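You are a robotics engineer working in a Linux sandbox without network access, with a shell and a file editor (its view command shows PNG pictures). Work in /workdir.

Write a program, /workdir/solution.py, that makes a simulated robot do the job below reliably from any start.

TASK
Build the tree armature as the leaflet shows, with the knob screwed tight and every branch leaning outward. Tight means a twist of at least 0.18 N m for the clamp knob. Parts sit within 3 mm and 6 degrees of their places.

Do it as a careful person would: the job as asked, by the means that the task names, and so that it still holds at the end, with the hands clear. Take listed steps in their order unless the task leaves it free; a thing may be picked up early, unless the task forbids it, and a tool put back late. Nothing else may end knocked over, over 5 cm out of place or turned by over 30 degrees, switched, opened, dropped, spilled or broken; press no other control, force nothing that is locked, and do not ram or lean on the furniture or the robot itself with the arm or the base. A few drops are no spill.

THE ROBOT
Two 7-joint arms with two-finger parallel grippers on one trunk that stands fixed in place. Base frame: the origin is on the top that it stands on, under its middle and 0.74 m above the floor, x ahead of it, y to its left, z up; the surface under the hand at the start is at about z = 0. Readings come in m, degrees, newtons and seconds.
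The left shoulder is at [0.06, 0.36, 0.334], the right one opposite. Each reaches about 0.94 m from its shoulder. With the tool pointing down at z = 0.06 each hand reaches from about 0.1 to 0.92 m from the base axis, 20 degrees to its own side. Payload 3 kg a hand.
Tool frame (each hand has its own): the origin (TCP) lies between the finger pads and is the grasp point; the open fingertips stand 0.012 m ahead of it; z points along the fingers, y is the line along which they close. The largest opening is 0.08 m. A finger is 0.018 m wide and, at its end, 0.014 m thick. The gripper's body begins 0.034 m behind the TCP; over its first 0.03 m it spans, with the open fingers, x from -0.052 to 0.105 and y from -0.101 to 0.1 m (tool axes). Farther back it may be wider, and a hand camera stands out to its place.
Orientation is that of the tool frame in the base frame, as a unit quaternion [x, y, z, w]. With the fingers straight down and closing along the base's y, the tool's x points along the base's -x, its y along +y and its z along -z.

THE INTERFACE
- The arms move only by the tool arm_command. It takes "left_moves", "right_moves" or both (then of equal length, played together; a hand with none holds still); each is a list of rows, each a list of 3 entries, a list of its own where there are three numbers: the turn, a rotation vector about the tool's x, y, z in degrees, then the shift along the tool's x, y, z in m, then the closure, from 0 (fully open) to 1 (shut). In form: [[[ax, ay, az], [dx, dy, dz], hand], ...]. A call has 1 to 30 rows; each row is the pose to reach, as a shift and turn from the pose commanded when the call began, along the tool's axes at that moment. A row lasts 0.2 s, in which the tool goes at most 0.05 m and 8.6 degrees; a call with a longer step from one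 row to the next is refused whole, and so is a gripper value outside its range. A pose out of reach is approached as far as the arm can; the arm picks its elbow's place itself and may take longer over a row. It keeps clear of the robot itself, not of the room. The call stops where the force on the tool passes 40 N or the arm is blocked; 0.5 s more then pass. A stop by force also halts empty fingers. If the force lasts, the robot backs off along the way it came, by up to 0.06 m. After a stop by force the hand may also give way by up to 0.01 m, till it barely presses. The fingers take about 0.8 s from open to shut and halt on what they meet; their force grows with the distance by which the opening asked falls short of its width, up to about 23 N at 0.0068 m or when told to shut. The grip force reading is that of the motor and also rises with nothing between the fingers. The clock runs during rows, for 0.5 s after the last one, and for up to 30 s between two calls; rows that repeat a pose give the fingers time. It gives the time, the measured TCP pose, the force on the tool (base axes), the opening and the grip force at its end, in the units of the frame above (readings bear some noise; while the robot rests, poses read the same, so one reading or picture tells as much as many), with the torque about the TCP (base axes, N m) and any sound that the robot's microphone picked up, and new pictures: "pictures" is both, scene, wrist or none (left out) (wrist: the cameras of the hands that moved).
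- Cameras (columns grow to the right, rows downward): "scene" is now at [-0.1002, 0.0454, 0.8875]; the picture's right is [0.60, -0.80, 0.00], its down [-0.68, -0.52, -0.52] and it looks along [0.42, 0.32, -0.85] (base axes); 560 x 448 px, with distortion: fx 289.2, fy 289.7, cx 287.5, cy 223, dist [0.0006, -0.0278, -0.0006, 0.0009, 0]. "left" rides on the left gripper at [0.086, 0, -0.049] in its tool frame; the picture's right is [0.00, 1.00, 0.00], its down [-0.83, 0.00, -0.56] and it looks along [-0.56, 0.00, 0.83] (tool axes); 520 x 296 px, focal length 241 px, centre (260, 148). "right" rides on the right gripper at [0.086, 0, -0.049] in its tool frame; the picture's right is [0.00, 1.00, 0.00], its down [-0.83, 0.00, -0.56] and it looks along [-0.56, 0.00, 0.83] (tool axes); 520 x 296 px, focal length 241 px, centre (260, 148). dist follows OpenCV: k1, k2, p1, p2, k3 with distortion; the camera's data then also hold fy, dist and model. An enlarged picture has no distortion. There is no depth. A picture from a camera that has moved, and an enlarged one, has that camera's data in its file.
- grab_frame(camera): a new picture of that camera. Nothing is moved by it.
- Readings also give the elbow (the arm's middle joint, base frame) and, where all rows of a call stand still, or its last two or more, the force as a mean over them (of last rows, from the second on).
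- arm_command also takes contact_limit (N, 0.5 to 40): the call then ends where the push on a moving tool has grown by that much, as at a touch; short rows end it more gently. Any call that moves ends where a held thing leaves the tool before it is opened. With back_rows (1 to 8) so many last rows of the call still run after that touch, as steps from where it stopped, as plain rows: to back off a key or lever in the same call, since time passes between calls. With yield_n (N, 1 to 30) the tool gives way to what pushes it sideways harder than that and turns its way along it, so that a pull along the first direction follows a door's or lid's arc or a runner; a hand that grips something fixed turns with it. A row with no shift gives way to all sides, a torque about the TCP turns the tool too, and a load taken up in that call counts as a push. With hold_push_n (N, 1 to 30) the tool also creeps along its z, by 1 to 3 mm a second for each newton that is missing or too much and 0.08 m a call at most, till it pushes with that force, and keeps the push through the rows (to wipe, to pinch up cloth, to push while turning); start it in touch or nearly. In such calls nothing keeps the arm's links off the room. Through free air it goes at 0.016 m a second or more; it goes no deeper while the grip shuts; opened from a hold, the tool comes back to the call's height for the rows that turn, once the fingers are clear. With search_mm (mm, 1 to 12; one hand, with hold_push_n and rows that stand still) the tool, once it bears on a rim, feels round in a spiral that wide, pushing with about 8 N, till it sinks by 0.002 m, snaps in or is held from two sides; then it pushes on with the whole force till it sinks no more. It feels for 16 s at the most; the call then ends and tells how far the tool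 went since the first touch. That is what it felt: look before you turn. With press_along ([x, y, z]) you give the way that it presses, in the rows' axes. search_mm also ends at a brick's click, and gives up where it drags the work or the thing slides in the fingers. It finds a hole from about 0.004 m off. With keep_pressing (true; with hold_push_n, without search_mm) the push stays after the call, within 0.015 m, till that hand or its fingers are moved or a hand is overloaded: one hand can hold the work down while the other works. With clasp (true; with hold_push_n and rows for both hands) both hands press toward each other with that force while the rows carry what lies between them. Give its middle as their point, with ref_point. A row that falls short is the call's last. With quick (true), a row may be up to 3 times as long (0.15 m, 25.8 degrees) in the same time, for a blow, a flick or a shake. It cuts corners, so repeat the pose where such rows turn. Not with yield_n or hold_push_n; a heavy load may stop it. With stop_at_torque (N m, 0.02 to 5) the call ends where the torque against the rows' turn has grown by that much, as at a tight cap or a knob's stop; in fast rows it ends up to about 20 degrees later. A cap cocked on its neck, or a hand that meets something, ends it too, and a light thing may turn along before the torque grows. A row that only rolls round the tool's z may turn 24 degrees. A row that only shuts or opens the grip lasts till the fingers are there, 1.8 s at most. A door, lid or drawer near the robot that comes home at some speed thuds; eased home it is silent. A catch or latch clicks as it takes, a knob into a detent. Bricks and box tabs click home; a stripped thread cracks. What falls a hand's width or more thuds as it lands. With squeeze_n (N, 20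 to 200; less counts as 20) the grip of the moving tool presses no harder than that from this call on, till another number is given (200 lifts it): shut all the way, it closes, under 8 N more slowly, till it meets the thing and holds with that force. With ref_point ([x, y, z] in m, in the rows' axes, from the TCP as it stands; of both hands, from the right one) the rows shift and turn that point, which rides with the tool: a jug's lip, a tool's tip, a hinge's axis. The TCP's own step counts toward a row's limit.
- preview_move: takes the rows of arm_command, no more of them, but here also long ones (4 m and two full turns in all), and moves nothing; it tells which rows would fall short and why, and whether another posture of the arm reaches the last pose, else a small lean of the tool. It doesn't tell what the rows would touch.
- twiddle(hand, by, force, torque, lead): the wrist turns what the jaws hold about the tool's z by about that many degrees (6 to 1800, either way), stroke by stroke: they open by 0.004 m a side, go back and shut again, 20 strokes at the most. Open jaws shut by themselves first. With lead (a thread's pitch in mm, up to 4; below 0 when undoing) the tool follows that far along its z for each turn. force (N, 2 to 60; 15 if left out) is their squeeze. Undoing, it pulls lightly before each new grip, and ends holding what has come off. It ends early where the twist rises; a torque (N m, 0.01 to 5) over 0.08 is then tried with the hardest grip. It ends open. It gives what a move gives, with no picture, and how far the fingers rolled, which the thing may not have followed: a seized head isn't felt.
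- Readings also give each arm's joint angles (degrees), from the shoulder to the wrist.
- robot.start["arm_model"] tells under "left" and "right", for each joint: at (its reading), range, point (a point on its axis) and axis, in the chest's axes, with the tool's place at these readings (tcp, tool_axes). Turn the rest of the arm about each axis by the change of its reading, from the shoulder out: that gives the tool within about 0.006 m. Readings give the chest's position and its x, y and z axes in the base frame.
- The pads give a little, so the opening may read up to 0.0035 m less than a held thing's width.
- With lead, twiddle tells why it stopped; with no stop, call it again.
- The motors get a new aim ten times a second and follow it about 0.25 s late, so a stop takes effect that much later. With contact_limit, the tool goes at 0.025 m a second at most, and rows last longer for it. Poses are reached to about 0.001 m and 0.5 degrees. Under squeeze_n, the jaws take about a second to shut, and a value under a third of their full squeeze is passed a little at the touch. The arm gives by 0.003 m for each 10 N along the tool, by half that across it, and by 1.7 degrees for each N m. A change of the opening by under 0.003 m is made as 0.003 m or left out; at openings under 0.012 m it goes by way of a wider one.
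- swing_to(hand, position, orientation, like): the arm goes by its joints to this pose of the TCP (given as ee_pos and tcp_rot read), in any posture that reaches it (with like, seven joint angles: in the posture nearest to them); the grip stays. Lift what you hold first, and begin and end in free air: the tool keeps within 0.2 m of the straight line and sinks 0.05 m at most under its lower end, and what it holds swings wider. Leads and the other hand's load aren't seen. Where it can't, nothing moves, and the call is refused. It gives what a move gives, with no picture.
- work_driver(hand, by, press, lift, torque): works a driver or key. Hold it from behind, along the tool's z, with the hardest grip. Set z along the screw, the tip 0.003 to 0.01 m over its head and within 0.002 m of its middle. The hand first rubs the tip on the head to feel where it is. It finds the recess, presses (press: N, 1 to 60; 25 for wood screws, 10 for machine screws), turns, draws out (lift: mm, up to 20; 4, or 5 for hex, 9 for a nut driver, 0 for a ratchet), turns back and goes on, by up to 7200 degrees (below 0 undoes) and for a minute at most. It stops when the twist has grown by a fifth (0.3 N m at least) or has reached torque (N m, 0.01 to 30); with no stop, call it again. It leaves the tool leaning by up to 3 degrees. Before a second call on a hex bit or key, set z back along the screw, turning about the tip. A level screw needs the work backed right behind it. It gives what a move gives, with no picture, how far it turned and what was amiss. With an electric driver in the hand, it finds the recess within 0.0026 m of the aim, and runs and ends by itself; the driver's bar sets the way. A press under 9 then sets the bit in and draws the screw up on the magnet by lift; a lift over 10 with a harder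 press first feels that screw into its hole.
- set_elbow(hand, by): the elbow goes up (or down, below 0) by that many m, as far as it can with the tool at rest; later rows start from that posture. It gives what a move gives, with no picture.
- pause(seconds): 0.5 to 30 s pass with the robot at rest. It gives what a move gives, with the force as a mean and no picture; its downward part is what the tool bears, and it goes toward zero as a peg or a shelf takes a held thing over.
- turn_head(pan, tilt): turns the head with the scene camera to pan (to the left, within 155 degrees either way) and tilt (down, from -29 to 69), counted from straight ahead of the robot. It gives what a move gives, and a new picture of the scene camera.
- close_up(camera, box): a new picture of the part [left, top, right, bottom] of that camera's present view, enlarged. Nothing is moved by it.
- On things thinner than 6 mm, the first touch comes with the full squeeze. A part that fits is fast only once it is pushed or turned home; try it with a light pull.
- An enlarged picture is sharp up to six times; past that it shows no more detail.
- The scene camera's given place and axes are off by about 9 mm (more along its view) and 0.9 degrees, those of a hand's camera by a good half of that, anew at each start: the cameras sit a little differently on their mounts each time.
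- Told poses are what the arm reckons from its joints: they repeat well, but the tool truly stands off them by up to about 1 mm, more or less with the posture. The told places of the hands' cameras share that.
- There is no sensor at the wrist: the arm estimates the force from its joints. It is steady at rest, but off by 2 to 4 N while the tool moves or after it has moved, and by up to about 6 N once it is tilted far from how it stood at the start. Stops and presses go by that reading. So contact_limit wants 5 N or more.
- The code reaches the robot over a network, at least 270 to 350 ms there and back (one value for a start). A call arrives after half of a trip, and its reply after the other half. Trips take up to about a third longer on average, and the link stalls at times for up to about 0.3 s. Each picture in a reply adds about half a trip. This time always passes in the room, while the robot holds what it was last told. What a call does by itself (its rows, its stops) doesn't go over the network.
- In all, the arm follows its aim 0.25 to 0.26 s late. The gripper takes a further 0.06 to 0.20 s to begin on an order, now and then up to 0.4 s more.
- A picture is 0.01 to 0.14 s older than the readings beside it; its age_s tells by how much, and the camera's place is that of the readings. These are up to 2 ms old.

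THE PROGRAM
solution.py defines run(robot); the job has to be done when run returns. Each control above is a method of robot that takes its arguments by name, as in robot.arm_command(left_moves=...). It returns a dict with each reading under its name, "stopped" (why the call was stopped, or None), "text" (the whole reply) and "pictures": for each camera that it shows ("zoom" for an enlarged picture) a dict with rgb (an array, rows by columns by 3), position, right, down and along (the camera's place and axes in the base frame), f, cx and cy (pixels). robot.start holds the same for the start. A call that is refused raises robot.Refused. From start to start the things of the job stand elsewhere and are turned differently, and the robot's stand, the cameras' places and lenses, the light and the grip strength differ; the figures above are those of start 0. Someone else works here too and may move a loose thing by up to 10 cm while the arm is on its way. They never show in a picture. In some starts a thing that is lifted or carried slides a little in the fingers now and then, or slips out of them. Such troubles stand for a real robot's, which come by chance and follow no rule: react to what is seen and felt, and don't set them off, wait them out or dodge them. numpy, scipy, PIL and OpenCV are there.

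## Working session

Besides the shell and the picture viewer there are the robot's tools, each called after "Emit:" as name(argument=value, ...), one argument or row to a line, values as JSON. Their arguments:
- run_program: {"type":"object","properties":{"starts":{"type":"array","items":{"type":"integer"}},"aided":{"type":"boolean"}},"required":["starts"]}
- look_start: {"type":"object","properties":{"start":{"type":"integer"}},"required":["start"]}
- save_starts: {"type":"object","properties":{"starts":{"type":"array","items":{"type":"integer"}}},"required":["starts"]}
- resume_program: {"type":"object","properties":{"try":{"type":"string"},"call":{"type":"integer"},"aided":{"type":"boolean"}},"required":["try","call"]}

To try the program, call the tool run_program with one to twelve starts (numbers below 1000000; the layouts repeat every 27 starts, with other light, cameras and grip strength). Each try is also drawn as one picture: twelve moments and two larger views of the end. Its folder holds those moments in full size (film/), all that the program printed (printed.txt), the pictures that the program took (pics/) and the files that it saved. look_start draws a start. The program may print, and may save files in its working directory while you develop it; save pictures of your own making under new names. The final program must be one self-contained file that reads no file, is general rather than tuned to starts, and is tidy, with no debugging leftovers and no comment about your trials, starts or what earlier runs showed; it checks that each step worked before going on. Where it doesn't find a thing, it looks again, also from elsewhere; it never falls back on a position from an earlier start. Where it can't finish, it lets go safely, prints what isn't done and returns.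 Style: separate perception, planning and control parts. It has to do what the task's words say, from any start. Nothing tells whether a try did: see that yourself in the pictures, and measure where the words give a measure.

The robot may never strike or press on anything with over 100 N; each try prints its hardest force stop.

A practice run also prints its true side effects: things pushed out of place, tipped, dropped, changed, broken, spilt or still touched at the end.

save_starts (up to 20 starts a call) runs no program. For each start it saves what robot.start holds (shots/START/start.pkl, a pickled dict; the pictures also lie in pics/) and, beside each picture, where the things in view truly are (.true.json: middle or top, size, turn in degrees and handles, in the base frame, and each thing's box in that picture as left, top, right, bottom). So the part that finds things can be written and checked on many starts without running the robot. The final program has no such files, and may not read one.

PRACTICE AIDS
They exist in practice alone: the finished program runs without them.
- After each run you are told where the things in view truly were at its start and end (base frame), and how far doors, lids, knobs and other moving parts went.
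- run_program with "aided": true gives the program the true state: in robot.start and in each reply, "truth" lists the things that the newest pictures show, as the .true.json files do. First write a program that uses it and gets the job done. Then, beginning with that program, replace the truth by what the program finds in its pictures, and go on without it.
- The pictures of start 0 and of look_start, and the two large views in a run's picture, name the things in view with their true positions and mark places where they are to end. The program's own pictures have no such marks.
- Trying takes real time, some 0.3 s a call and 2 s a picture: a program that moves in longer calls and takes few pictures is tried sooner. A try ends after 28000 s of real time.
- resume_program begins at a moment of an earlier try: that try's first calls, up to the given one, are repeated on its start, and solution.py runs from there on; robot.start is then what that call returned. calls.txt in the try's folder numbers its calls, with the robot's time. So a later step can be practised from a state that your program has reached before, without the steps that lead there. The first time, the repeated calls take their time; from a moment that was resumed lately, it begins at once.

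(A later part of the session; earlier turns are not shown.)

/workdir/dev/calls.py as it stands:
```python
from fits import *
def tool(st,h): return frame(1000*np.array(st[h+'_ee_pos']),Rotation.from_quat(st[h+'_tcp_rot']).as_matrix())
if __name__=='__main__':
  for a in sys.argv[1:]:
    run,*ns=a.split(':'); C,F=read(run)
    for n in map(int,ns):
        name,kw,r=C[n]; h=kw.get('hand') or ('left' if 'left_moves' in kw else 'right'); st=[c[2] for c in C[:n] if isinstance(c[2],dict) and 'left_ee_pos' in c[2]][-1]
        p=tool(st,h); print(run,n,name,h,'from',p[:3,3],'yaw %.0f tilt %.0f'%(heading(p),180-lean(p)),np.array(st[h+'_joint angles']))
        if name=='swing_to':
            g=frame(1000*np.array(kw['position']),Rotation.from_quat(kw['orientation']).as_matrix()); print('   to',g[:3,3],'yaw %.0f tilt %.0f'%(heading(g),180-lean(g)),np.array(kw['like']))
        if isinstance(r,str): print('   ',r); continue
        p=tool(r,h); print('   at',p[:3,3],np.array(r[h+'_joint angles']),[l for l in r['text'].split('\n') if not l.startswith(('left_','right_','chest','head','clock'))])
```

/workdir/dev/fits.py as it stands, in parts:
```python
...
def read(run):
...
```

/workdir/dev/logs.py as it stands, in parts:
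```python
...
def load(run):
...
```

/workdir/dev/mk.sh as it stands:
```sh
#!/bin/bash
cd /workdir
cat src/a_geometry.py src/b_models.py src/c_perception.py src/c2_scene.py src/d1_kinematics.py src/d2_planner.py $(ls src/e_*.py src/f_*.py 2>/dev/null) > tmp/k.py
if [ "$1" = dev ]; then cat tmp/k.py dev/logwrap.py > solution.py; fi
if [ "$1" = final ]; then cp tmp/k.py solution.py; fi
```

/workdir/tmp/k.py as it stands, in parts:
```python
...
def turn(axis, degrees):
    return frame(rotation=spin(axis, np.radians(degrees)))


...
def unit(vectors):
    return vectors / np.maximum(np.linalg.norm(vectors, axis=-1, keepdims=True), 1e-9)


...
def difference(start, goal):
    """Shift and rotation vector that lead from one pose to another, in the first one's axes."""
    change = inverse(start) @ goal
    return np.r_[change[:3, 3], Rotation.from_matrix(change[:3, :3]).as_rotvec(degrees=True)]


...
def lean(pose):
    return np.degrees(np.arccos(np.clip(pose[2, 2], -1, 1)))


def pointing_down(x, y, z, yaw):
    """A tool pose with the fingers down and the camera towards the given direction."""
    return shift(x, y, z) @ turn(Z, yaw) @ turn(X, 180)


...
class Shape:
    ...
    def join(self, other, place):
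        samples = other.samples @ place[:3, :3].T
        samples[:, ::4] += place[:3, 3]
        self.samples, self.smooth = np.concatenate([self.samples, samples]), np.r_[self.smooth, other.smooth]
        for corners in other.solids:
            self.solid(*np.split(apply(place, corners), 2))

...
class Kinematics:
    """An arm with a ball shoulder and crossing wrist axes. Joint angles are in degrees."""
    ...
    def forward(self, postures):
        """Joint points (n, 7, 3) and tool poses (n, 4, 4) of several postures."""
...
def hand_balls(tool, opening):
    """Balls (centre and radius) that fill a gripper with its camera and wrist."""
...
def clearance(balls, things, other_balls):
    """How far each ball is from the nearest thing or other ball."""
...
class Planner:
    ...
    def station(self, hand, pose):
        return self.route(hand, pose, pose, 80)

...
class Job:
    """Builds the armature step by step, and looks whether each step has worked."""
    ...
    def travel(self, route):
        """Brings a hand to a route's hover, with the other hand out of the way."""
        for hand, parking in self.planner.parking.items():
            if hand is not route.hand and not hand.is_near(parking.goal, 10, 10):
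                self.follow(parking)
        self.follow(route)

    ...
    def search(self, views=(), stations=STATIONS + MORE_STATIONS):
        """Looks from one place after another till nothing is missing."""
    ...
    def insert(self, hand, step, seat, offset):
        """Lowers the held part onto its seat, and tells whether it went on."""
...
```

```bash
cd /workdir; cat > tmp/q.py <<'E'
import sys; sys.path.insert(0,'/workdir/dev')
from calls import *
C,F=read('014_start5')
for n in range(203,232):
    name,kw,r=C[n]
    t=[x for x in (r.get('truth') or []) if 'spacer' in x['name']]
    print(n,name,r.get('clock'),np.round(1000*np.array(r['left_ee_pos']),1) if 'left_ee_pos' in r else '',r.get('left_grip_width'),t, list(r['pictures']))
print(C[208][2]['text'])
E
python tmp/q.py | cut -c1-330; cat runs/014_start5/printed.txt | head -30
```

```text
203 swing_to 423.8 [277.  595.6 316.5] 0.0551 [] []
204 arm_command 426.5 [216.5 529.5 104.2] 0.0551 [] []
205 arm_command 428.2 [216.5 529.5 104.3] 0.0421 [] []
206 close_up None  None [{'name': 'spacer', 'centre': [0.217, 0.53, 0.015], 'size': [0.024, 0.024, 0.03], 'yaw': -90.0, 'tilt': 0, 'foot_top_z': [0.0, 0.03]}] ['zoom']
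207 arm_command 430.9 [217.9 529.7 104. ] 0.0421 [{'name': 'spacer', 'centre': [0.217, 0.53, 0.015], 'size': [0.024, 0.024, 0.03], 'yaw': -90.0, 'tilt': 0, 'foot_top_z': [0.0, 0.03]}] []
208 arm_command 435.4 [217.5 529.6  23.9] 0.0421 [{'name': 'spacer', 'centre': [0.156, 0.516, 0.015], 'size': [0.024, 0.024, 0.03], 'yaw': -83.0, 'tilt': 0, 'foot_top_z': [0.0, 0.03]}] []
209 arm_command 437.3 [217.6 529.7  23.9] 0.0 [{'name': 'spacer', 'centre': [0.156, 0.516, 0.015], 'size': [0.024, 0.024, 0.03], 'yaw': -83.0, 'tilt': 0, 'foot_top_z': [0.0, 0.03]}] []
210 arm_command 439.3 [217.6 529.7  23.9] 0.0424 [{'name': 'spacer', 'centre': [0.156, 0.516, 0.015], 'size': [0.024, 0.024, 0.03], 'yaw': -83.0, 'tilt': 0, 'foot_top_z': [0.0, 0.03]}] []
211 arm_command 441.1 [217.2 529.4 103.7] 0.0424 [{'name': 'spacer', 'centre': [0.156, 0.516, 0.015], 'size': [0.024, 0.024, 0.03], 'yaw': -83.0, 'tilt': 0, 'foot_top_z': [0.0, 0.03]}] []
212 arm_command 443.3 [217.3 529.5 103.7] 0.0424 [{'name': 'spacer', 'centre': [0.156, 0.516, 0.015], 'size': [0.024, 0.024, 0.03], 'yaw': -83.0, 'tilt': 0, 'foot_top_z': [0.0, 0.03]}] []
213 arm_command 444.8 [217.3 529.5 103.7] 0.0424 [{'name': 'spacer', 'centre': [0.156, 0.516, 0.015], 'size': [0.024, 0.024, 0.03], 'yaw': -83.0, 'tilt': 0, 'foot_top_z': [0.0, 0.03]}] []
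214 close_up None  None [{'name': 'spacer', 'centre': [0.156, 0.516, 0.015], 'size': [0.024, 0.024, 0.03], 'yaw': -83.0, 'tilt': 0, 'foot_top_z': [0.0, 0.03]}] ['zoom']
215 arm_command 448.2 [277.6 594.6 317. ] 0.0424 [{'name': 'spacer', 'centre': [0.156, 0.516, 0.015], 'size': [0.024, 0.024, 0.03], 'yaw': -83.0, 'tilt': 0, 'foot_top_z': [0.0, 0.03]}] []
216 swing_to 450.9 [350.  639.8 339.8] 0.0424 [{'name': 'spacer', 'centre': [0.156, 0.516, 0.015], 'size': [0.024, 0.024, 0.03], 'yaw': -83.0, 'tilt': 0, 'foot_top_z': [0.0, 0.03]}] []
217 arm_command 452.4 [349.9 639.9 339.9] 0.0424 [{'name': 'spacer', 'centre': [0.156, 0.516, 0.015], 'size': [0.024, 0.024, 0.03], 'yaw': -83.0, 'tilt': 0, 'foot_top_z': [0.0, 0.03]}] []
218 arm_command 453.8 [350.  639.8 339.9] 0.0424 [{'name': 'spacer', 'centre': [0.156, 0.516, 0.015], 'size': [0.024, 0.024, 0.03], 'yaw': -83.0, 'tilt': 0, 'foot_top_z': [0.0, 0.03]}] []
219 swing_to 456.4 [349.8 640.1 340. ] 0.0424 [{'name': 'spacer', 'centre': [0.156, 0.516, 0.015], 'size': [0.024, 0.024, 0.03], 'yaw': -83.0, 'tilt': 0, 'foot_top_z': [0.0, 0.03]}] []
220 arm_command 457.9 [349.9 639.9 339.9] 0.0424 [{'name': 'spacer', 'centre': [0.156, 0.516, 0.015], 'size': [0.024, 0.024, 0.03], 'yaw': -83.0, 'tilt': 0, 'foot_top_z': [0.0, 0.03]}] []
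221 close_up None  None [] ['zoom']
222 arm_command 460.0 [349.9 639.9 339.9] 0.0424 [] []
223 swing_to 463.2 [349.9 639.9 339.9] 0.0424 [] []
224 arm_command 464.7 [349.9 639.9 339.9] 0.0424 [] []
225 close_up None  None [] ['zoom']
226 arm_command 467.0 [349.9 639.9 339.9] 0.0424 [] []
227 swing_to 472.3 [349.9 639.9 339.9] 0.0424 [] []
228 arm_command 473.8 [349.9 639.9 339.9] 0.0424 [] []
229 close_up None  None [{'name': 'spacer', 'centre': [0.156, 0.516, 0.015], 'size': [0.024, 0.024, 0.03], 'yaw': -83.0, 'tilt': 0, 'foot_top_z': [0.0, 0.03]}] ['zoom']
230 arm_command 477.1 [349.9 639.9 339.9] 0.0424 [{'name': 'spacer', 'centre': [0.156, 0.516, 0.015], 'size': [0.024, 0.024, 0.03], 'yaw': -83.0, 'tilt': 0, 'foot_top_z': [0.0, 0.03]}] []
231 swing_to 481.2 [350.  639.9 340. ] 0.0424 [{'name': 'spacer', 'centre': [0.156, 0.516, 0.015], 'size': [0.024, 0.024, 0.03], 'yaw': -83.0, 'tilt': 0, 'foot_top_z': [0.0, 0.03]}] []
clock: 435.4
left_ee_pos: [0.2175, 0.5296, 0.0239]
left_tcp_rot: [0.685, -0.68, 0.184, 0.183]
left_contact_force: [0.0, 0.7, 1.9]
left_wrist_torque: [0.03, -0.14, -0.04]
left_grip_width: 0.0421
left_gripper_force: 0.0
left_joint angles: [-54.8, 11.9, 2.1, 165.1, 34.1, 32.3, 4.1]
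left_elbow: [0.1469, 0.477, 0.626]
right_ee_pos: [0.35, -0.3293, 0.3403]
right_tcp_rot: [-0.002, 1.0, -0.001, 0.003]
right_contact_force: [-0.5, 0.1, -0.2]
right_wrist_torque: [0.12, -0.09, 0.03]
right_grip_width: 0.0559
right_gripper_force: 0.0
right_joint angles: [4.1, -49.4, 1.8, 159.6, 1.3, 69.4, 4.5]
right_elbow: [-0.126, -0.3711, 0.602]
left joints allow a turn about the tool's z of: [280.0, -120.0]
chest position: [0.0001, 0.0001, 0.3342]
chest axes: [[1.0, 0.0, 0.0], [0.0, 1.0, 0.0], [0.0, 0.0, 1.0]]
head pan, tilt: [42.7, 62.6]
stops so far: 1, the hardest at 40 N
the grip missed the spacer
swing_to was refused: it found no way there; nothing moved
swing_to was refused: it found no way there; nothing moved
usal}') from refusal
<run_path>.Trouble: swing_to was refused: it found no way there; nothing moved

clock 865 wall 2332 calls 349
```

```bash
cd /workdir; python dev/calls.py 014_start5:316:317:320:321:323:324:325:336:337:338:339:342:343:345:346:347 | cut -c1-200 | grep -v "^   at.*\['stops" | head -60; grep -n "preview" -r runs/00*/calls.txt | head -3; ls runs | head -30 | tr '\n' ' '
```

```text
014_start5 316 arm_command left from [439.6 756.2 317.4] yaw -11 tilt 3 [ 35.8  32.3 -91.3 116.4  31.8  69.1  99.6]
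   at [439.  755.9 133.5] [ 18.   41.4 -65.2 123.2  47.6  50.   91.5] ["left joints allow a turn about the tool's z of: [330.0, -30.0]", 'stops so far: 1, the hardest at 40 N']
014_start5 317 arm_command left from [439.  755.9 133.5] yaw -12 tilt 3 [ 18.   41.4 -65.2 123.2  47.6  50.   91.5]
   at [439.1 755.9 133.7] [ 18.   41.4 -65.2 123.2  47.6  50.   91.5] ["left joints allow a turn about the tool's z of: [330.0, -30.0]", 'stops so far: 1, the hardest at 40 N']
014_start5 320 arm_command left from [439.1 755.9 133.7] yaw -12 tilt 3 [ 18.   41.4 -65.2 123.2  47.6  50.   91.5]
   at [439.2 756.1 134.5] [ 18.1  41.3 -65.3 123.2  47.5  50.1  91.5] ["left joints allow a turn about the tool's z of: [330.0, -30.0]", 'stops so far: 1, the hardest at 40 N']
014_start5 321 arm_command left from [439.2 756.1 134.5] yaw -12 tilt 3 [ 18.1  41.3 -65.3 123.2  47.5  50.1  91.5]
   at [438.8 755.9  54. ] [  9.8  48.1 -53.9 121.2  55.8  43.7  87.3] ["left joints allow a turn about the tool's z of: [360.0, -40.0]", 'stops so far: 1, the hardest at 40 N']
014_start5 323 arm_command left from [438.7 756.2  54.1] yaw -12 tilt 3 [ 10.   48.2 -54.  121.2  55.6  43.6  87.5]
   at [438.6 756.  134. ] [ 18.2  41.3 -65.3 123.4  47.2  49.8  91.8] ["left joints allow a turn about the tool's z of: [330.0, -30.0]", 'stops so far: 1, the hardest at 40 N']
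014_start5 324 arm_command left from [438.6 756.  134. ] yaw -12 tilt 3 [ 18.2  41.3 -65.3 123.4  47.2  49.8  91.8]
   at [438.2 755.9 354.3] [ 38.5  31.  -95.5 113.4  29.   73.2 100.8] ["left joints allow a turn about the tool's z of: [360.0, -30.0]", 'stops so far: 1, the hardest at 40 N']
014_start5 325 swing_to left from [438.2 755.9 354.3] yaw -12 tilt 3 [ 38.5  31.  -95.5 113.4  29.   73.2 100.8]
   to [402.6 213.1 354.9] yaw -84 tilt 0 [-15.9 -39.6  34.  145.9  22.7  69.8  99. ]
014_start5 336 arm_command left from [402.3 215.2 227.6] yaw -84 tilt 1 [-16.9 -28.2  42.2 157.6  27.2  46.8  98.6]
   at [402.  215.5 316.9] [-15.5 -37.7  35.5 150.4  24.5  63.5  98.7] ["left joints allow a turn about the tool's z of: [360.0, -40.0]", 'stops so far: 1, the hardest at 40 N']
014_start5 337 swing_to left from [402.  215.5 316.9] yaw -84 tilt 1 [-15.5 -37.7  35.5 150.4  24.5  63.5  98.7]
   to [430.7 718.9 317. ] yaw -12 tilt 3 [  47.1   35.  -100.   122.8   34.1   69.4   99. ]
014_start5 338 arm_command left from [431.4 719.  317.4] yaw -12 tilt 3 [  46.9   35.6 -100.1  122.7   34.7   69.6   98.7]
   at [430.  719.2 133.5] [ 26.4  39.7 -69.4 129.8  49.4  48.2  91.7] ["left joints allow a turn about the tool's z of: [330.0, -30.0]", 'stops so far: 1, the hardest at 40 N']
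014_start5 339 arm_command left from [430.  719.2 133.5] yaw -12 tilt 3 [ 26.4  39.7 -69.4 129.8  49.4  48.2  91.7]
   at [430.  719.2 133.6] [ 26.5  39.7 -69.4 129.8  49.4  48.2  91.7] ["left joints allow a turn about the tool's z of: [330.0, -30.0]", 'stops so far: 1, the hardest at 40 N']
014_start5 342 arm_command left from [430.  719.2 133.6] yaw -12 tilt 3 [ 26.5  39.7 -69.4 129.8  49.4  48.2  91.7]
   at [430.  719.2 133.6] [ 26.5  39.7 -69.4 129.8  49.4  48.2  91.7] ["left joints allow a turn about the tool's z of: [330.0, -30.0]", 'stops so far: 1, the hardest at 40 N']
014_start5 343 arm_command left from [430.  719.2 133.6] yaw -12 tilt 3 [ 26.5  39.7 -69.4 129.8  49.4  48.2  91.7]
   at [430.4 719.2  53.8] [ 17.1  46.8 -56.7 127.3  59.5  42.4  86.4] ["left joints allow a turn about the tool's z of: [360.0, -40.0]", 'stops so far: 1, the hardest at 40 N']
014_start5 345 arm_command left from [430.4 719.2  53.8] yaw -12 tilt 3 [ 17.1  46.8 -56.7 127.4  59.5  42.4  86.4]
   at [430.4 719.  134.6] [ 26.1  39.3 -69.3 129.6  48.6  48.5  92.2] ["left joints allow a turn about the tool's z of: [330.0, -30.0]", 'stops so far: 1, the hardest at 40 N']
014_start5 346 arm_command left from [430.4 719.  134.6] yaw -12 tilt 3 [ 26.1  39.3 -69.3 129.6  48.6  48.5  92.2]
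   at [430.1 719.1 354.5] [  49.    34.3 -104.1  119.3   31.7   74.2  100.1] ["left joints allow a turn about the tool's z of: [330.0, -30.0]", 'stops so far: 1, the hardest at 40 N']
014_start5 347 swing_to left from [430.1 719.1 354.5] yaw -12 tilt 3 [  49.    34.3 -104.1  119.3   31.7   74.2  100.1]
   to [452.3 268.4 354.9] yaw 6 tilt 2 [  13.7  -26.     0.2  141.6   -1.9   65.3 -159. ]
    it found no way there; nothing moved
002_start1 003_start3 004_start3 005_start3 006_start10 007_start10 008_start10 009_start10 010_start10 011_start1 011_start2 011_start4 011_start5 011_start6 011_start7 011_start8 011_start9 012_start27 012_start28 012_start29 012_start31 012_start32 012_start33 012_start34 012_start36 012_start38 012_start39 013_start1 013_start2 013_start7 
```

```bash
cd /workdir; dev/mk.sh; cat > tmp/q.py <<'E'
import sys; sys.path.insert(0,'/workdir/dev')
from calls import *
rows=[]
for run in sorted(glob.glob('runs/01[34]*')):
    C,F=read(run[5:]); K={h:Kinematics(C[0][2],h) for h in('left','right')}; st=C[0][2]
    for n,(name,kw,r) in enumerate(C):
        if name=='swing_to':
            h=kw['hand']; a=np.array(st[h+'_joint angles']); b=np.array(kw['like']) if isinstance(r,str) else np.array(r[h+'_joint angles'])
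            P=K[h].forward(np.linspace(a,b,41))[1]; p=P[:,:3,3]; d=p[-1]-p[0]; t=np.clip((p-p[0])@d/max(d@d,1e-6),0,1)
            dev=np.linalg.norm(p-p[0]-t[:,None]*d,axis=1).max(); sink=min(p[0,2],p[-1,2])-p[:,2].min(); tilt=max(180-lean(x) for x in P)
            rows.append((isinstance(r,str),dev,sink,tilt,run[5:],n,a,b,0 if isinstance(r,str) else r['clock']-st['clock']))
        if isinstance(r,dict) and 'left_ee_pos' in r: st=r
print(len(rows))
for r in rows:
    if r[0] or r[1]>170 or r[2]>35 or r[3]>50: print(r[0],'dev %.0f sink %.0f tilt %.0f'%r[1:4],r[4],r[5],r[6].round(),r[7].round(),'%.1f'%r[8])
E
python tmp/q.py | cut -c1-190
```

```text
334
False dev 142 sink 140 tilt 55 014_start1 213 [-40. -26.  -4. 144.  -2.  62. -42.] [-122.   48.  105.  128.  -22.  112.   36.] 5.6
False dev 171 sink 0 tilt 0 014_start10 118 [-40. -26.  -4. 144.  -2.  62. -42.] [ 68. -20.  -4. 142.  -2.  58.  65.] 4.0
False dev 159 sink 157 tilt 33 014_start10 284 [  0. -29.  36. 146.  38.  54.  99.] [-140.   52.  116.  137.  -47.   80. -187.] 7.7
True dev 203 sink 202 tilt 36 014_start10 294 [-139.   54.  120.  134.  -46.   86. -186.] [  34.  -18.   -2.  134.   -4.   65. -149.] 0.0
True dev 203 sink 202 tilt 36 014_start10 296 [-139.   54.  120.  134.  -46.   86. -186.] [  34.  -18.   -2.  134.   -4.   65. -149.] 0.0
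False dev 179 sink 174 tilt 38 014_start3 262 [  60.  -33.  -27.  149.  -17.   61. -119.] [-140.   46.  108.  129.  -45.   78. -187.] 6.7
True dev 182 sink 178 tilt 38 014_start3 272 [-141.   46.  112.  126.  -43.   82. -188.] [ 26. -37.  -2. 150.  -2.  67. -61.] 0.0
True dev 182 sink 178 tilt 38 014_start3 274 [-141.   46.  112.  126.  -43.   82. -188.] [ 26. -37.  -2. 150.  -2.  67. -61.] 0.0
False dev 178 sink 0 tilt 15 014_start5 77 [  4. -43.   1. 156.   1.  67.   5.] [  69.   46.   -0.   55.  -14.   73. -116.] 3.9
False dev 117 sink 103 tilt 23 014_start5 315 [ 25. -35.  -9. 154.  -6.  61. -29.] [ 36.  32. -91. 116.  32.  69. 100.] 4.0
False dev 132 sink 109 tilt 31 014_start5 325 [ 38.  31. -96. 113.  29.  73. 101.] [-17. -40.  35. 146.  23.  70.  99.] 4.7
False dev 143 sink 133 tilt 33 014_start5 337 [-16. -38.  36. 150.  24.  64.  99.] [  47.   36. -100.  123.   35.   70.   99.] 5.0
True dev 144 sink 139 tilt 24 014_start5 347 [  49.   34. -104.  119.   32.   74.  100.] [  14.  -26.    0.  142.   -2.   65. -159.] 0.0
True dev 144 sink 139 tilt 24 014_start5 349 [  49.   34. -104.  119.   32.   74.  100.] [  14.  -26.    0.  142.   -2.   65. -159.] 0.0
```

```bash
cd /workdir; cat > tmp/exp1.py <<'E'

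np.set_printoptions(precision=1, suppress=True, linewidth=200)
def run(robot):
    job = Job(robot); pl = job.planner
    def preview(h, path):
        steps = [difference(h.aim, p) for p in path]
        rows = [[s[3:].tolist(), (s[:3] / 1000).tolist(), 0] for s in steps]
        return robot.preview_move(**{h.side + '_moves': rows})
    h = job.hands['right']
    job.travel(pl.station(h, pointing_down(300, 200, 320, -168)))
    import time
    t = time.time()
    r = preview(h, [pointing_down(184, 271, z, -168) @ turn(Y, 15) for z in range(300, 0, -20)])
    print(time.time() - t); print({k: v for k, v in r.items() if k not in ('pictures',)})
    r = preview(h, [pointing_down(284, 201, z, -168) @ turn(Y, 15) for z in (200, 20)])
    print({k: v for k, v in r.items() if k not in ('pictures',)})
    r = preview(h, [pointing_down(284, 701, z, -168) @ turn(Y, 15) for z in (200, 20)])
    print({k: v for k, v in r.items() if k not in ('pictures',)})
E
cat tmp/k.py tmp/exp1.py > solution.py
```

```text
(no output)
```

Emit:
run_program(
  starts=[27],
  aided=true,
)

```text
start 27: the program ran to its end; ended at 10 s after 9 calls; force stops 0; side effects: none; picture: runs/015_start27/film.png
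truly, at the start (base frame, m): armature board middle [0.313, 0.389, 0.023], turned -90.0 degrees; square post middle [0.364, 0.521, 0.082], turned -95.0 degrees; large cork ring middle [0.201, 0.196, 0.008], turned -107.0 degrees; medium cork ring middle [0.162, 0.081, 0.008], turned -74.0 degrees; small cork ring middle [0.184, 0.271, 0.008], turned -107.0 degrees; four-way hub middle [0.377, 0.213, 0.01], turned -87.0 degrees; two-way hub middle [0.496, 0.115, 0.01], turned -101.0 degrees; long branch middle [0.417, 0.753, 0.055], turned -5.0 degrees; long branch middle [0.413, 0.716, 0.055], turned -5.0 degrees; long branch middle [0.41, 0.678, 0.055], turned -5.0 degrees; long branch middle [0.406, 0.64, 0.055], turned -5.0 degrees; short branch middle [0.386, 0.604, 0.043], turned -5.0 degrees; short branch middle [0.382, 0.566, 0.043], turned -5.0 degrees; clamp knob middle [0.288, 0.635, 0.01], turned -171.0 degrees; armature leaflet middle [0.582, 0.438, 0.133], turned -94.0 degrees; branch holder middle [0.384, 0.636, 0.011], turned -95.0 degrees
truly, at the end (base frame, m): armature board middle [0.313, 0.389, 0.023], turned -90.0 degrees; square post middle [0.364, 0.521, 0.082], turned -95.0 degrees; large cork ring middle [0.201, 0.196, 0.008], turned -107.0 degrees; medium cork ring middle [0.162, 0.081, 0.008], turned -74.0 degrees; small cork ring middle [0.184, 0.271, 0.008], turned -107.0 degrees; four-way hub middle [0.377, 0.213, 0.01], turned -87.0 degrees; spacer middle [0.221, 0.521, 0.015], turned -89.0 degrees; two-way hub middle [0.496, 0.115, 0.01], turned -101.0 degrees; long branch middle [0.417, 0.753, 0.055], turned -5.0 degrees; long branch middle [0.413, 0.716, 0.055], turned -5.0 degrees; long branch middle [0.41, 0.678, 0.055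], turned -5.0 degrees; long branch middle [0.406, 0.64, 0.055], turned -5.0 degrees; short branch middle [0.386, 0.604, 0.043], turned -5.0 degrees; short branch middle [0.382, 0.566, 0.043], turned -5.0 degrees; clamp knob middle [0.288, 0.635, 0.01], turned -171.0 degrees; branch holder middle [0.384, 0.636, 0.011], turned -95.0 degrees
ear posture reaches the last pose from here)', 'right hand would fall short': 'row 1, 2 (row 1: the arm is stretched; short by 0.325 m and 9.0 degrees; no clear posture reaches the last pose from here)', 'truth': [{'name': 'armature board', 'centre': [0.313, 0.389, 0.023], 'size': [0.17, 0.17, 0.045], 'yaw': -90.0, 'tilt': 0, 'foot_top_z': [0.0, 0.045]}, {'name': 'square post', 'centre': [0.364, 0.521, 0.082], 'size': [0.028, 0.028, 0.153], 'yaw': -95.0, 'tilt': 0, 'foot_top_z': [0.005, 0.158]}, {'name': 'large cork ring', 'centre': [0.201, 0.196, 0.008], 'size': [0.058, 0.058, 0.016], 'yaw': -107.0, 'tilt': 0, 'foot_top_z': [0.0, 0.016]}, {'name': 'medium cork ring', 'centre': [0.162, 0.081, 0.008], 'size': [0.048, 0.048, 0.016], 'yaw': -74.0, 'tilt': 0, 'foot_top_z': [0.0, 0.016]}, {'name': 'small cork ring', 'centre': [0.184, 0.271, 0.008], 'size': [0.038, 0.038, 0.016], 'yaw': -107.0, 'tilt': 0, 'foot_top_z': [0.0, 0.016]}, {'name': 'four-way hub', 'centre': [0.377, 0.213, 0.01], 'size': [0.104, 0.104, 0.02], 'yaw': -87.0, 'tilt': 0, 'foot_top_z': [0.0, 0.02]}, {'name': 'two-way hub', 'centre': [0.496, 0.115, 0.01], 'size': [0.07, 0.026, 0.02], 'yaw': -101.0, 'tilt': 0, 'foot_top_z': [0.0, 0.02]}, {'name': 'long branch', 'centre': [0.417, 0.753, 0.055], 'size': [0.067, 0.01, 0.102], 'yaw': -5.0, 'tilt': 3, 'foot_top_z': [0.002, 0.108]}, {'name': 'long branch', 'centre': [0.413, 0.716, 0.055], 'size': [0.067, 0.01, 0.102], 'yaw': -5.0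, 'tilt': 3, 'foot_top_z': [0.002, 0.108]}, {'name': 'long branch', 'centre': [0.41, 0.678, 0.055], 'size': [0.067, 0.01, 0.102], 'yaw': -5.0, 'tilt': 3, 'foot_top_z': [0.002, 0.108]}, {'name': 'long branch', 'centre': [0.406, 0.64, 0.055], 'size': [0.067, 0.01, 0.102], 'yaw': -5.0, 'tilt': 3, 'foot_top_z': [0.002, 0.108]}, {'name': 'short branch', 'centre': [0.386, 0.604, 0.043], 'size': [0.034, 0.01, 0.077], 'yaw': -5.0, 'tilt': 3, 'foot_top_z': [0.004, 0.082]}, {'name': 'short branch', 'centre': [0.382, 0.566, 0.043], 'size': [0.034, 0.01, 0.077], 'yaw': -5.0, 'tilt': 3, 'foot_top_z': [0.004, 0.082]}, {'name': 'clamp knob', 'centre': [0.288, 0.635, 0.01], 'size': [0.03, 0.03, 0.02], 'yaw': -171.0, 'tilt': 0, 'foot_top_z': [0.0, 0.02]}, {'name': 'branch holder', 'centre': [0.384, 0.636, 0.011], 'size': [0.28, 0.073, 0.022], 'yaw': -95.0, 'tilt': 0, 'foot_top_z': [0.0, 0.022]}, {'name': 'armature leaflet', 'centre': [0.582, 0.438, 0.133], 'size': [0.42, 0.193, 0.265], 'yaw': -94.0, 'tilt': 0, 'foot_top_z': [0.0, 0.265]}]}
```

```bash
cd /workdir; sed "s/'truth'.*//" runs/015_start27/printed.txt | cut -c1-900; cat runs/015_start27/calls.txt
```

```text
0.9788327217102051
{'stopped': None, 'text': 'right hand would fall short: row 1, 2, 3, 4, 5, 6, 7, 8, 9, 10, 11, 12, 13, 14, 15 (row 1: the arm would meet the other arm; short by 0.059 m and 6.0 degrees; no clear posture reaches the last pose from here; it does with the tool turned by [-3.0, 15.0, 0.0] degrees about the base axes)', 'right hand would fall short': 'row 1, 2, 3, 4, 5, 6, 7, 8, 9, 10, 11, 12, 13, 14, 15 (row 1: the arm would meet the other arm; short by 0.059 m and 6.0 degrees; no clear posture reaches the last pose from here; it does with the tool turned by [-3.0, 15.0, 0.0] degrees about the base axes)',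 
{'stopped': None, 'text': 'every row is in reach', 'every row is in reach': '', 
{'stopped': None, 'text': 'right hand would fall short: row 1, 2 (row 1: the arm is stretched; short by 0.325 m and 9.0 degrees; no clear posture reaches the last pose from here)', 'right hand would fall short': 'row 1, 2 (row 1: the arm is stretched; short by 0.325 m and 9.0 degrees; no clear posture reaches the last pose from here)', 
1 1.3 s arm_command
2 2.8 s swing_to
3 4.2 s arm_command
4 5.6 s arm_command
5 7.6 s swing_to
6 9.0 s arm_command
7 9.3 s preview_move
8 9.6 s preview_move
9 9.9 s preview_move
```

```bash
cd /workdir; cat > tmp/exp1.py <<'E'

import pickle
def run(robot):
    job = Job(robot); pl = job.planner; out = []
    def preview(h, path):
        steps = [difference(h.aim, p) for p in path]
        rows = [[s[3:].tolist(), (s[:3] / 1000).tolist(), 0] for s in steps]
        return robot.preview_move(**{h.side + '_moves': rows})['text']
    which = int(round(1000 * robot.start['left_ee_pos'][0]))
    groups = [('right', (60, 360), -60), ('right', (60, 360), -30), ('left', (60, 360), 20), ('left', (60, 360), 60), ('right', (0, 0), 10), ('right', (0, 0), 45)]
    for side, (cx, cy), d in groups:
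        h = job.hands[side]; u = np.array([np.cos(np.radians(d)), np.sin(np.radians(d))])
        for rel in (0, 45, 90, 135, 180, -90):
            yaw = d + 180 + rel
            route = pl.station(h, pointing_down(cx + 350 * u[0], cy + 350 * u[1], 320, yaw))
            try: job.travel(route)
            except Trouble as e: print(side, d, rel, e); continue
            for tilt in (0, 30, 45) if rel in (0, 45) else (0,):
                for z in (20, 100, 200):
                    path = [pointing_down(cx + r * u[0], cy + r * u[1], z, yaw) @ turn(Y, tilt) for r in [350] + list(range(300, 20, -10))]
                    out.append((side, (cx, cy), d, rel, tilt, z, path, preview(h, path), dict(h.link.reading, pictures=None, truth=None)))
            pickle.dump(out, open('prev.pkl', 'wb'))
E
cat tmp/k.py tmp/exp1.py > solution.py
```

```text
(no output)
```

Emit:
run_program(
  starts=[27],
  aided=true,
)

```text
start 27: the program ran to its end; ended at 284 s after 273 calls; force stops 0; side effects: none; picture: runs/016_start27/film.png
truly, at the start (base frame, m): armature board middle [0.313, 0.389, 0.023], turned -90.0 degrees; square post middle [0.364, 0.521, 0.082], turned -95.0 degrees; large cork ring middle [0.201, 0.196, 0.008], turned -107.0 degrees; medium cork ring middle [0.162, 0.081, 0.008], turned -74.0 degrees; small cork ring middle [0.184, 0.271, 0.008], turned -107.0 degrees; four-way hub middle [0.377, 0.213, 0.01], turned -87.0 degrees; two-way hub middle [0.496, 0.115, 0.01], turned -101.0 degrees; long branch middle [0.417, 0.753, 0.055], turned -5.0 degrees; long branch middle [0.413, 0.716, 0.055], turned -5.0 degrees; long branch middle [0.41, 0.678, 0.055], turned -5.0 degrees; long branch middle [0.406, 0.64, 0.055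], turned -5.0 degrees; short branch middle [0.386, 0.604, 0.043], turned -5.0 degrees; short branch middle [0.382, 0.566, 0.043], turned -5.0 degrees; clamp knob middle [0.288, 0.635, 0.01], turned -171.0 degrees; armature leaflet middle [0.582, 0.438, 0.133], turned -94.0 degrees; branch holder middle [0.384, 0.636, 0.011], turned -95.0 degrees
truly, at the end (base frame, m): armature board middle [0.313, 0.389, 0.023], turned -90.0 degrees; square post middle [0.364, 0.521, 0.082], turned -95.0 degrees; large cork ring middle [0.201, 0.196, 0.008], turned -107.0 degrees; medium cork ring middle [0.162, 0.081, 0.008], turned -74.0 degrees; small cork ring middle [0.184, 0.271, 0.008], turned -107.0 degrees; four-way hub middle [0.377, 0.213, 0.01], turned -87.0 degrees; two-way hub middle [0.496, 0.115, 0.01], turned -101.0 degrees; long branch middle [0.417, 0.753, 0.055], turned -5.0 degrees; long branch middle [0.413, 0.716, 0.055], turned -5.0 degrees; long branch middle [0.41, 0.678, 0.055], turned -5.0 degrees; long branch middle [0.406, 0.64, 0.055], turned -5.0 degrees; short branch middle [0.386, 0.604, 0.043], turned -5.0 degrees; short branch middle [0.382, 0.566, 0.043], turned -5.0 degrees; clamp knob middle [0.288, 0.635, 0.01], turned -171.0 degrees; branch holder middle [0.384, 0.636, 0.011], turned -95.0 degrees; armature leaflet middle [0.582, 0.438, 0.133], turned -94.0 degrees
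right 45 0 the right hand fell short: None
right 45 45 the right hand fell short: None
right 45 180 the right hand fell short: None
right 45 -90 the right hand fell short: None
```

```bash
cd /workdir; cat > tmp/q.py <<'E'
import sys,re; sys.path.insert(0,'/workdir/dev')
from calls import *
out=pickle.load(open('runs/016_start27/prev.pkl','rb')); last=None
for side,c,d,rel,tilt,z,path,text,st in out:
    m=re.search(r'row (\d+): ([^;]*); short by ([\d.]+) m and ([\d.]+)',text)
    key=(side,c,d,rel,tilt)
    if key!=last: print('\n',*key,end=': '); last=key
    if not m: print('z%d all'%z,end=' | '); continue
    i=int(m[1])-1; r=np.linalg.norm(path[i][:2,3]-c)
    print('z%d r%.0f+%.0f %s'%(z,r,1000*float(m[3]),m[2].replace('the arm would meet ','').replace("the robot's ",'')[:22]),end=' | ')
E
python tmp/q.py; grep -c . runs/016_start27/calls.txt
```

```text
 right (60, 360) -60 0 0: z20 r300+22 joint 1, 2 at its end  | z100 r300+23 joint 1 at its end (1  | z200 r290+11 joint 1 at its end (1  | 
 right (60, 360) -60 0 30: z20 r240+4 joint 1, 2 at its end  | z100 r220+10 joint 1, 2 at its end  | z200 r220+11 joint 1 at its end (1  | 
 right (60, 360) -60 0 45: z20 r220+11 joint 1, 2 at its end  | z100 r200+8 joint 1, 2 at its end  | z200 r190+10 joint 1, 2 at its end  | 
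 right (60, 360) -60 45 0: z20 r160+9 body | z100 r190+5 the other arm | z200 r190+7 the other arm | 
 right (60, 360) -60 45 30: z20 r140+9 the other arm | z100 r140+10 body | z200 r170+11 the other arm | 
 right (60, 360) -60 45 45: z20 r130+8 body | z100 r150+4 the other arm | z200 r170+6 the other arm | 
 right (60, 360) -60 90 0: z20 r200+9 body | z100 r200+5 body | z200 r240+5 the other arm | 
 right (60, 360) -60 135 0: z20 r160+6 body | z100 r190+5 the other arm | z200 r190+9 the other arm | 
 right (60, 360) -60 180 0: z20 r150+9 the other arm | z100 r190+5 the other arm | z200 r190+9 the other arm | 
 right (60, 360) -60 -90 0: z20 r200+5 body | z100 r200+5 body | z200 r230+6 the other arm | 
 right (60, 360) -30 0 0: z20 r210+4 body | z100 r200+6 body | z200 r180+10 the other arm | 
 right (60, 360) -30 0 30: z20 r160+5 body | z100 r120+6 the other arm | z200 r180+12 the other arm | 
 right (60, 360) -30 0 45: z20 r130+7 body | z100 r120+10 the other arm | z200 r160+6 the other arm | 
 right (60, 360) -30 45 0: z20 r160+6 body | z100 r180+8 the other arm | z200 r180+10 the other arm | 
 right (60, 360) -30 45 30: z20 r150+6 the other arm | z100 r140+10 body | z200 r180+6 the other arm | 
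 right (60, 360) -30 45 45: z20 r130+6 body | z100 r140+9 body | z200 r160+6 the other arm | 
 right (60, 360) -30 90 0: z20 r200+9 body | z100 r200+6 body | z200 r220+7 the other arm | 
 right (60, 360) -30 135 0: z20 r160+10 body | z100 r180+10 the other arm | z200 r190+10 the other arm | 
 right (60, 360) -30 180 0: z20 r150+7 the other arm | z100 r180+7 the other arm | z200 r180+10 the other arm | 
 right (60, 360) -30 -90 0: z20 r200+5 body | z100 r210+10 the other arm | z200 r220+6 the other arm | 
 left (60, 360) 20 0 0: z20 r200+9 body | z100 r250+8 joint 4 at its end (1  | z200 r240+4 joint 2, 4 at its end  | 
 left (60, 360) 20 0 30: z20 r160+6 joint 4 at its end (1  | z100 r140+4 body | z200 r140+10 body | 
 left (60, 360) 20 0 45: z20 r120+12 body | z100 r100+9 body | z200 r110+6 joint 4 at its end (1  | 
 left (60, 360) 20 45 0: z20 r160+10 body | z100 r250+8 joint 4 at its end (1  | z200 r240+4 joint 2, 4 at its end  | 
 left (60, 360) 20 45 30: z20 r140+8 body | z100 r150+10 joint 2, 4 at its end  | z200 r160+10 body | 
 left (60, 360) 20 45 45: z20 r120+11 body | z100 r140+9 joint 4 at its end (1  | z200 r130+6 body | 
 left (60, 360) 20 90 0: z20 r200+12 joint 4, 6 at its end  | z100 r250+8 joint 4 at its end (1  | z200 r240+4 joint 2, 4 at its end  | 
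 left (60, 360) 20 135 0: z20 r170+8 body | z100 r270+10 body | z200 r250+8 body | 
 left (60, 360) 20 180 0: z20 r140+11 body | z100 r270+10 body | z200 r250+8 body | 
 left (60, 360) 20 -90 0: z20 r200+4 body | z100 r250+8 joint 4 at its end (1  | z200 r240+4 joint 2, 4 at its end  | 
 left (60, 360) 60 0 0: z20 r190+13 body | z100 r250+8 joint 4 at its end (1  | z200 r240+4 joint 2, 4 at its end  | 
 left (60, 360) 60 0 30: z20 r160+6 joint 4 at its end (1  | z100 r130+10 joint 2, 4 at its end  | z200 r140+10 body | 
 left (60, 360) 60 0 45: z20 r120+7 body | z100 r100+4 body | z200 r110+6 joint 4 at its end (1  | 
 left (60, 360) 60 45 0: z20 r160+4 body | z100 r250+8 joint 4 at its end (1  | z200 r240+4 joint 2, 4 at its end  | 
 left (60, 360) 60 45 30: z20 r130+11 body | z100 r150+10 joint 2, 4 at its end  | z200 r160+10 body | 
 left (60, 360) 60 45 45: z20 r120+5 body | z100 r140+9 joint 4 at its end (1  | z200 r130+6 body | 
 left (60, 360) 60 90 0: z20 r200+12 joint 4, 6 at its end  | z100 r250+8 joint 4 at its end (1  | z200 r240+4 joint 2, 4 at its end  | 
 left (60, 360) 60 135 0: z20 r160+10 joint 4 at its end (1  | z100 r250+8 joint 4 at its end (1  | z200 r240+4 joint 2, 4 at its end  | 
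 left (60, 360) 60 180 0: z20 r140+6 body | z100 r270+10 body | z200 r250+8 body | 
 left (60, 360) 60 -90 0: z20 r190+8 body | z100 r250+8 joint 4 at its end (1  | z200 r240+4 joint 2, 4 at its end  | 
 right (0, 0) 10 0 0: z20 r140+4 body | z100 r110+4 body | z200 r80+12 body | 
 right (0, 0) 10 0 30: z20 r70+6 body | z100 r50+9 body | z200 r30+6 body | 
 right (0, 0) 10 0 45: z20 r40+9 body | z100 all | z200 all | 
 right (0, 0) 10 45 0: z20 r80+12 body | z100 r50+11 body | z200 all | 
 right (0, 0) 10 45 30: z20 r80+4 body | z100 r60+5 body | z200 all | 
 right (0, 0) 10 45 45: z20 r70+13 body | z100 r60+5 body | z200 all | 
 right (0, 0) 10 90 0: z20 r130+6 body | z100 r100+11 body | z200 r80+9 body | 
 right (0, 0) 10 135 0: z20 r80+11 body | z100 r50+10 body | z200 all | 
 right (0, 0) 10 180 0: z20 r80+6 body | z100 r50+12 body | z200 r30+10 body | 
 right (0, 0) 10 -90 0: z20 r130+5 body | z100 r100+11 body | z200 r80+9 body | 
 right (0, 0) 45 90 0: z20 r130+9 body | z100 r110+10 body | z200 r90+5 body | 
 right (0, 0) 45 135 0: z20 r90+7 body | z100 r50+10 body | z200 r280+12 the other arm | 273
```

```bash
cd /workdir; cat > tmp/q.py <<'E'
import sys,re; sys.path.insert(0,'/workdir/dev')
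from calls import *
from scipy.optimize import minimize
out=pickle.load(open('runs/016_start27/prev.pkl','rb')); D=[]
for side,c,d,rel,tilt,z,path,text,st in out:
    m=re.search(r'row (\d+): ([^;]*); short by ([\d.]+) m and ([\d.]+)',text)
    if not m or 'meet' not in m[2] or c!=(60,360): continue
    p=path[int(m[1])-1].copy(); p[:2,3]+=unit(p[:2,3]-c)*1000*float(m[3])
    if side=='left' and np.linalg.norm(p[:2,3]-c)>245: continue
    b=hand_balls(p,60); D.append((side,d,rel,tilt,z,m[2][19:],b))
zs=np.array([0,80,160,240,334,420])
def gaps(R): 
    o=np.c_[np.full(len(zs),60+R[-1]),np.full(len(zs),360),zs,R[:-1]]
    return np.array([clearance(d[-1],[],o).min() for d in D])
best=min((minimize(lambda R:np.sum(np.where(gaps(R)>0,8,1)*gaps(R)**2),np.r_[np.random.uniform(60,130,6),0],method='Nelder-Mead',options=dict(maxfev=700)) for _ in range(3)),key=lambda r:r.fun)
print(best.x); g=gaps(best.x)
print(' | '.join('%s%d %d %d z%d %s %.0f'%(d[0][0],*d[1:5],d[5][-4:],x) for d,x in zip(D,g) if x>2 or x<-14)); print(len(g),np.percentile(g,[10,50,90]))
E
python tmp/q.py
```

```text
[ 77.5  66.  115.6 109.2 139.3 127.1  -0. ]
r-60 45 0 z100  arm 4 | r-60 45 45 z100  arm 6 | r-60 45 45 z200  arm 4 | r-60 90 0 z200  arm 8 | r-60 135 0 z100  arm 4 | r-60 180 0 z100  arm 4 | r-60 180 0 z200  arm 10 | r-30 0 0 z20 body 22 | r-30 0 0 z100 body -15 | r-30 0 0 z200  arm -25 | r-30 0 30 z100  arm -55 | r-30 0 45 z20 body -16 | r-30 0 45 z100  arm -25 | r-30 0 45 z200  arm -14 | r-30 45 30 z200  arm 3 | l20 0 0 z20 body 18 | l20 0 30 z100 body -38 | l20 0 30 z200 body -48 | l20 0 45 z20 body -21 | l20 0 45 z100 body -45 | l20 45 45 z200 body -34 | l20 135 0 z20 body 3 | l20 180 0 z20 body -14 | l60 0 0 z20 body 13 | l60 0 30 z200 body -48 | l60 0 45 z20 body -25 | l60 0 45 z100 body -49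 | l60 45 45 z20 body -18 | l60 45 45 z200 body -34 | l60 180 0 z20 body -19
75 [-30.5  -7.    3.6]
```

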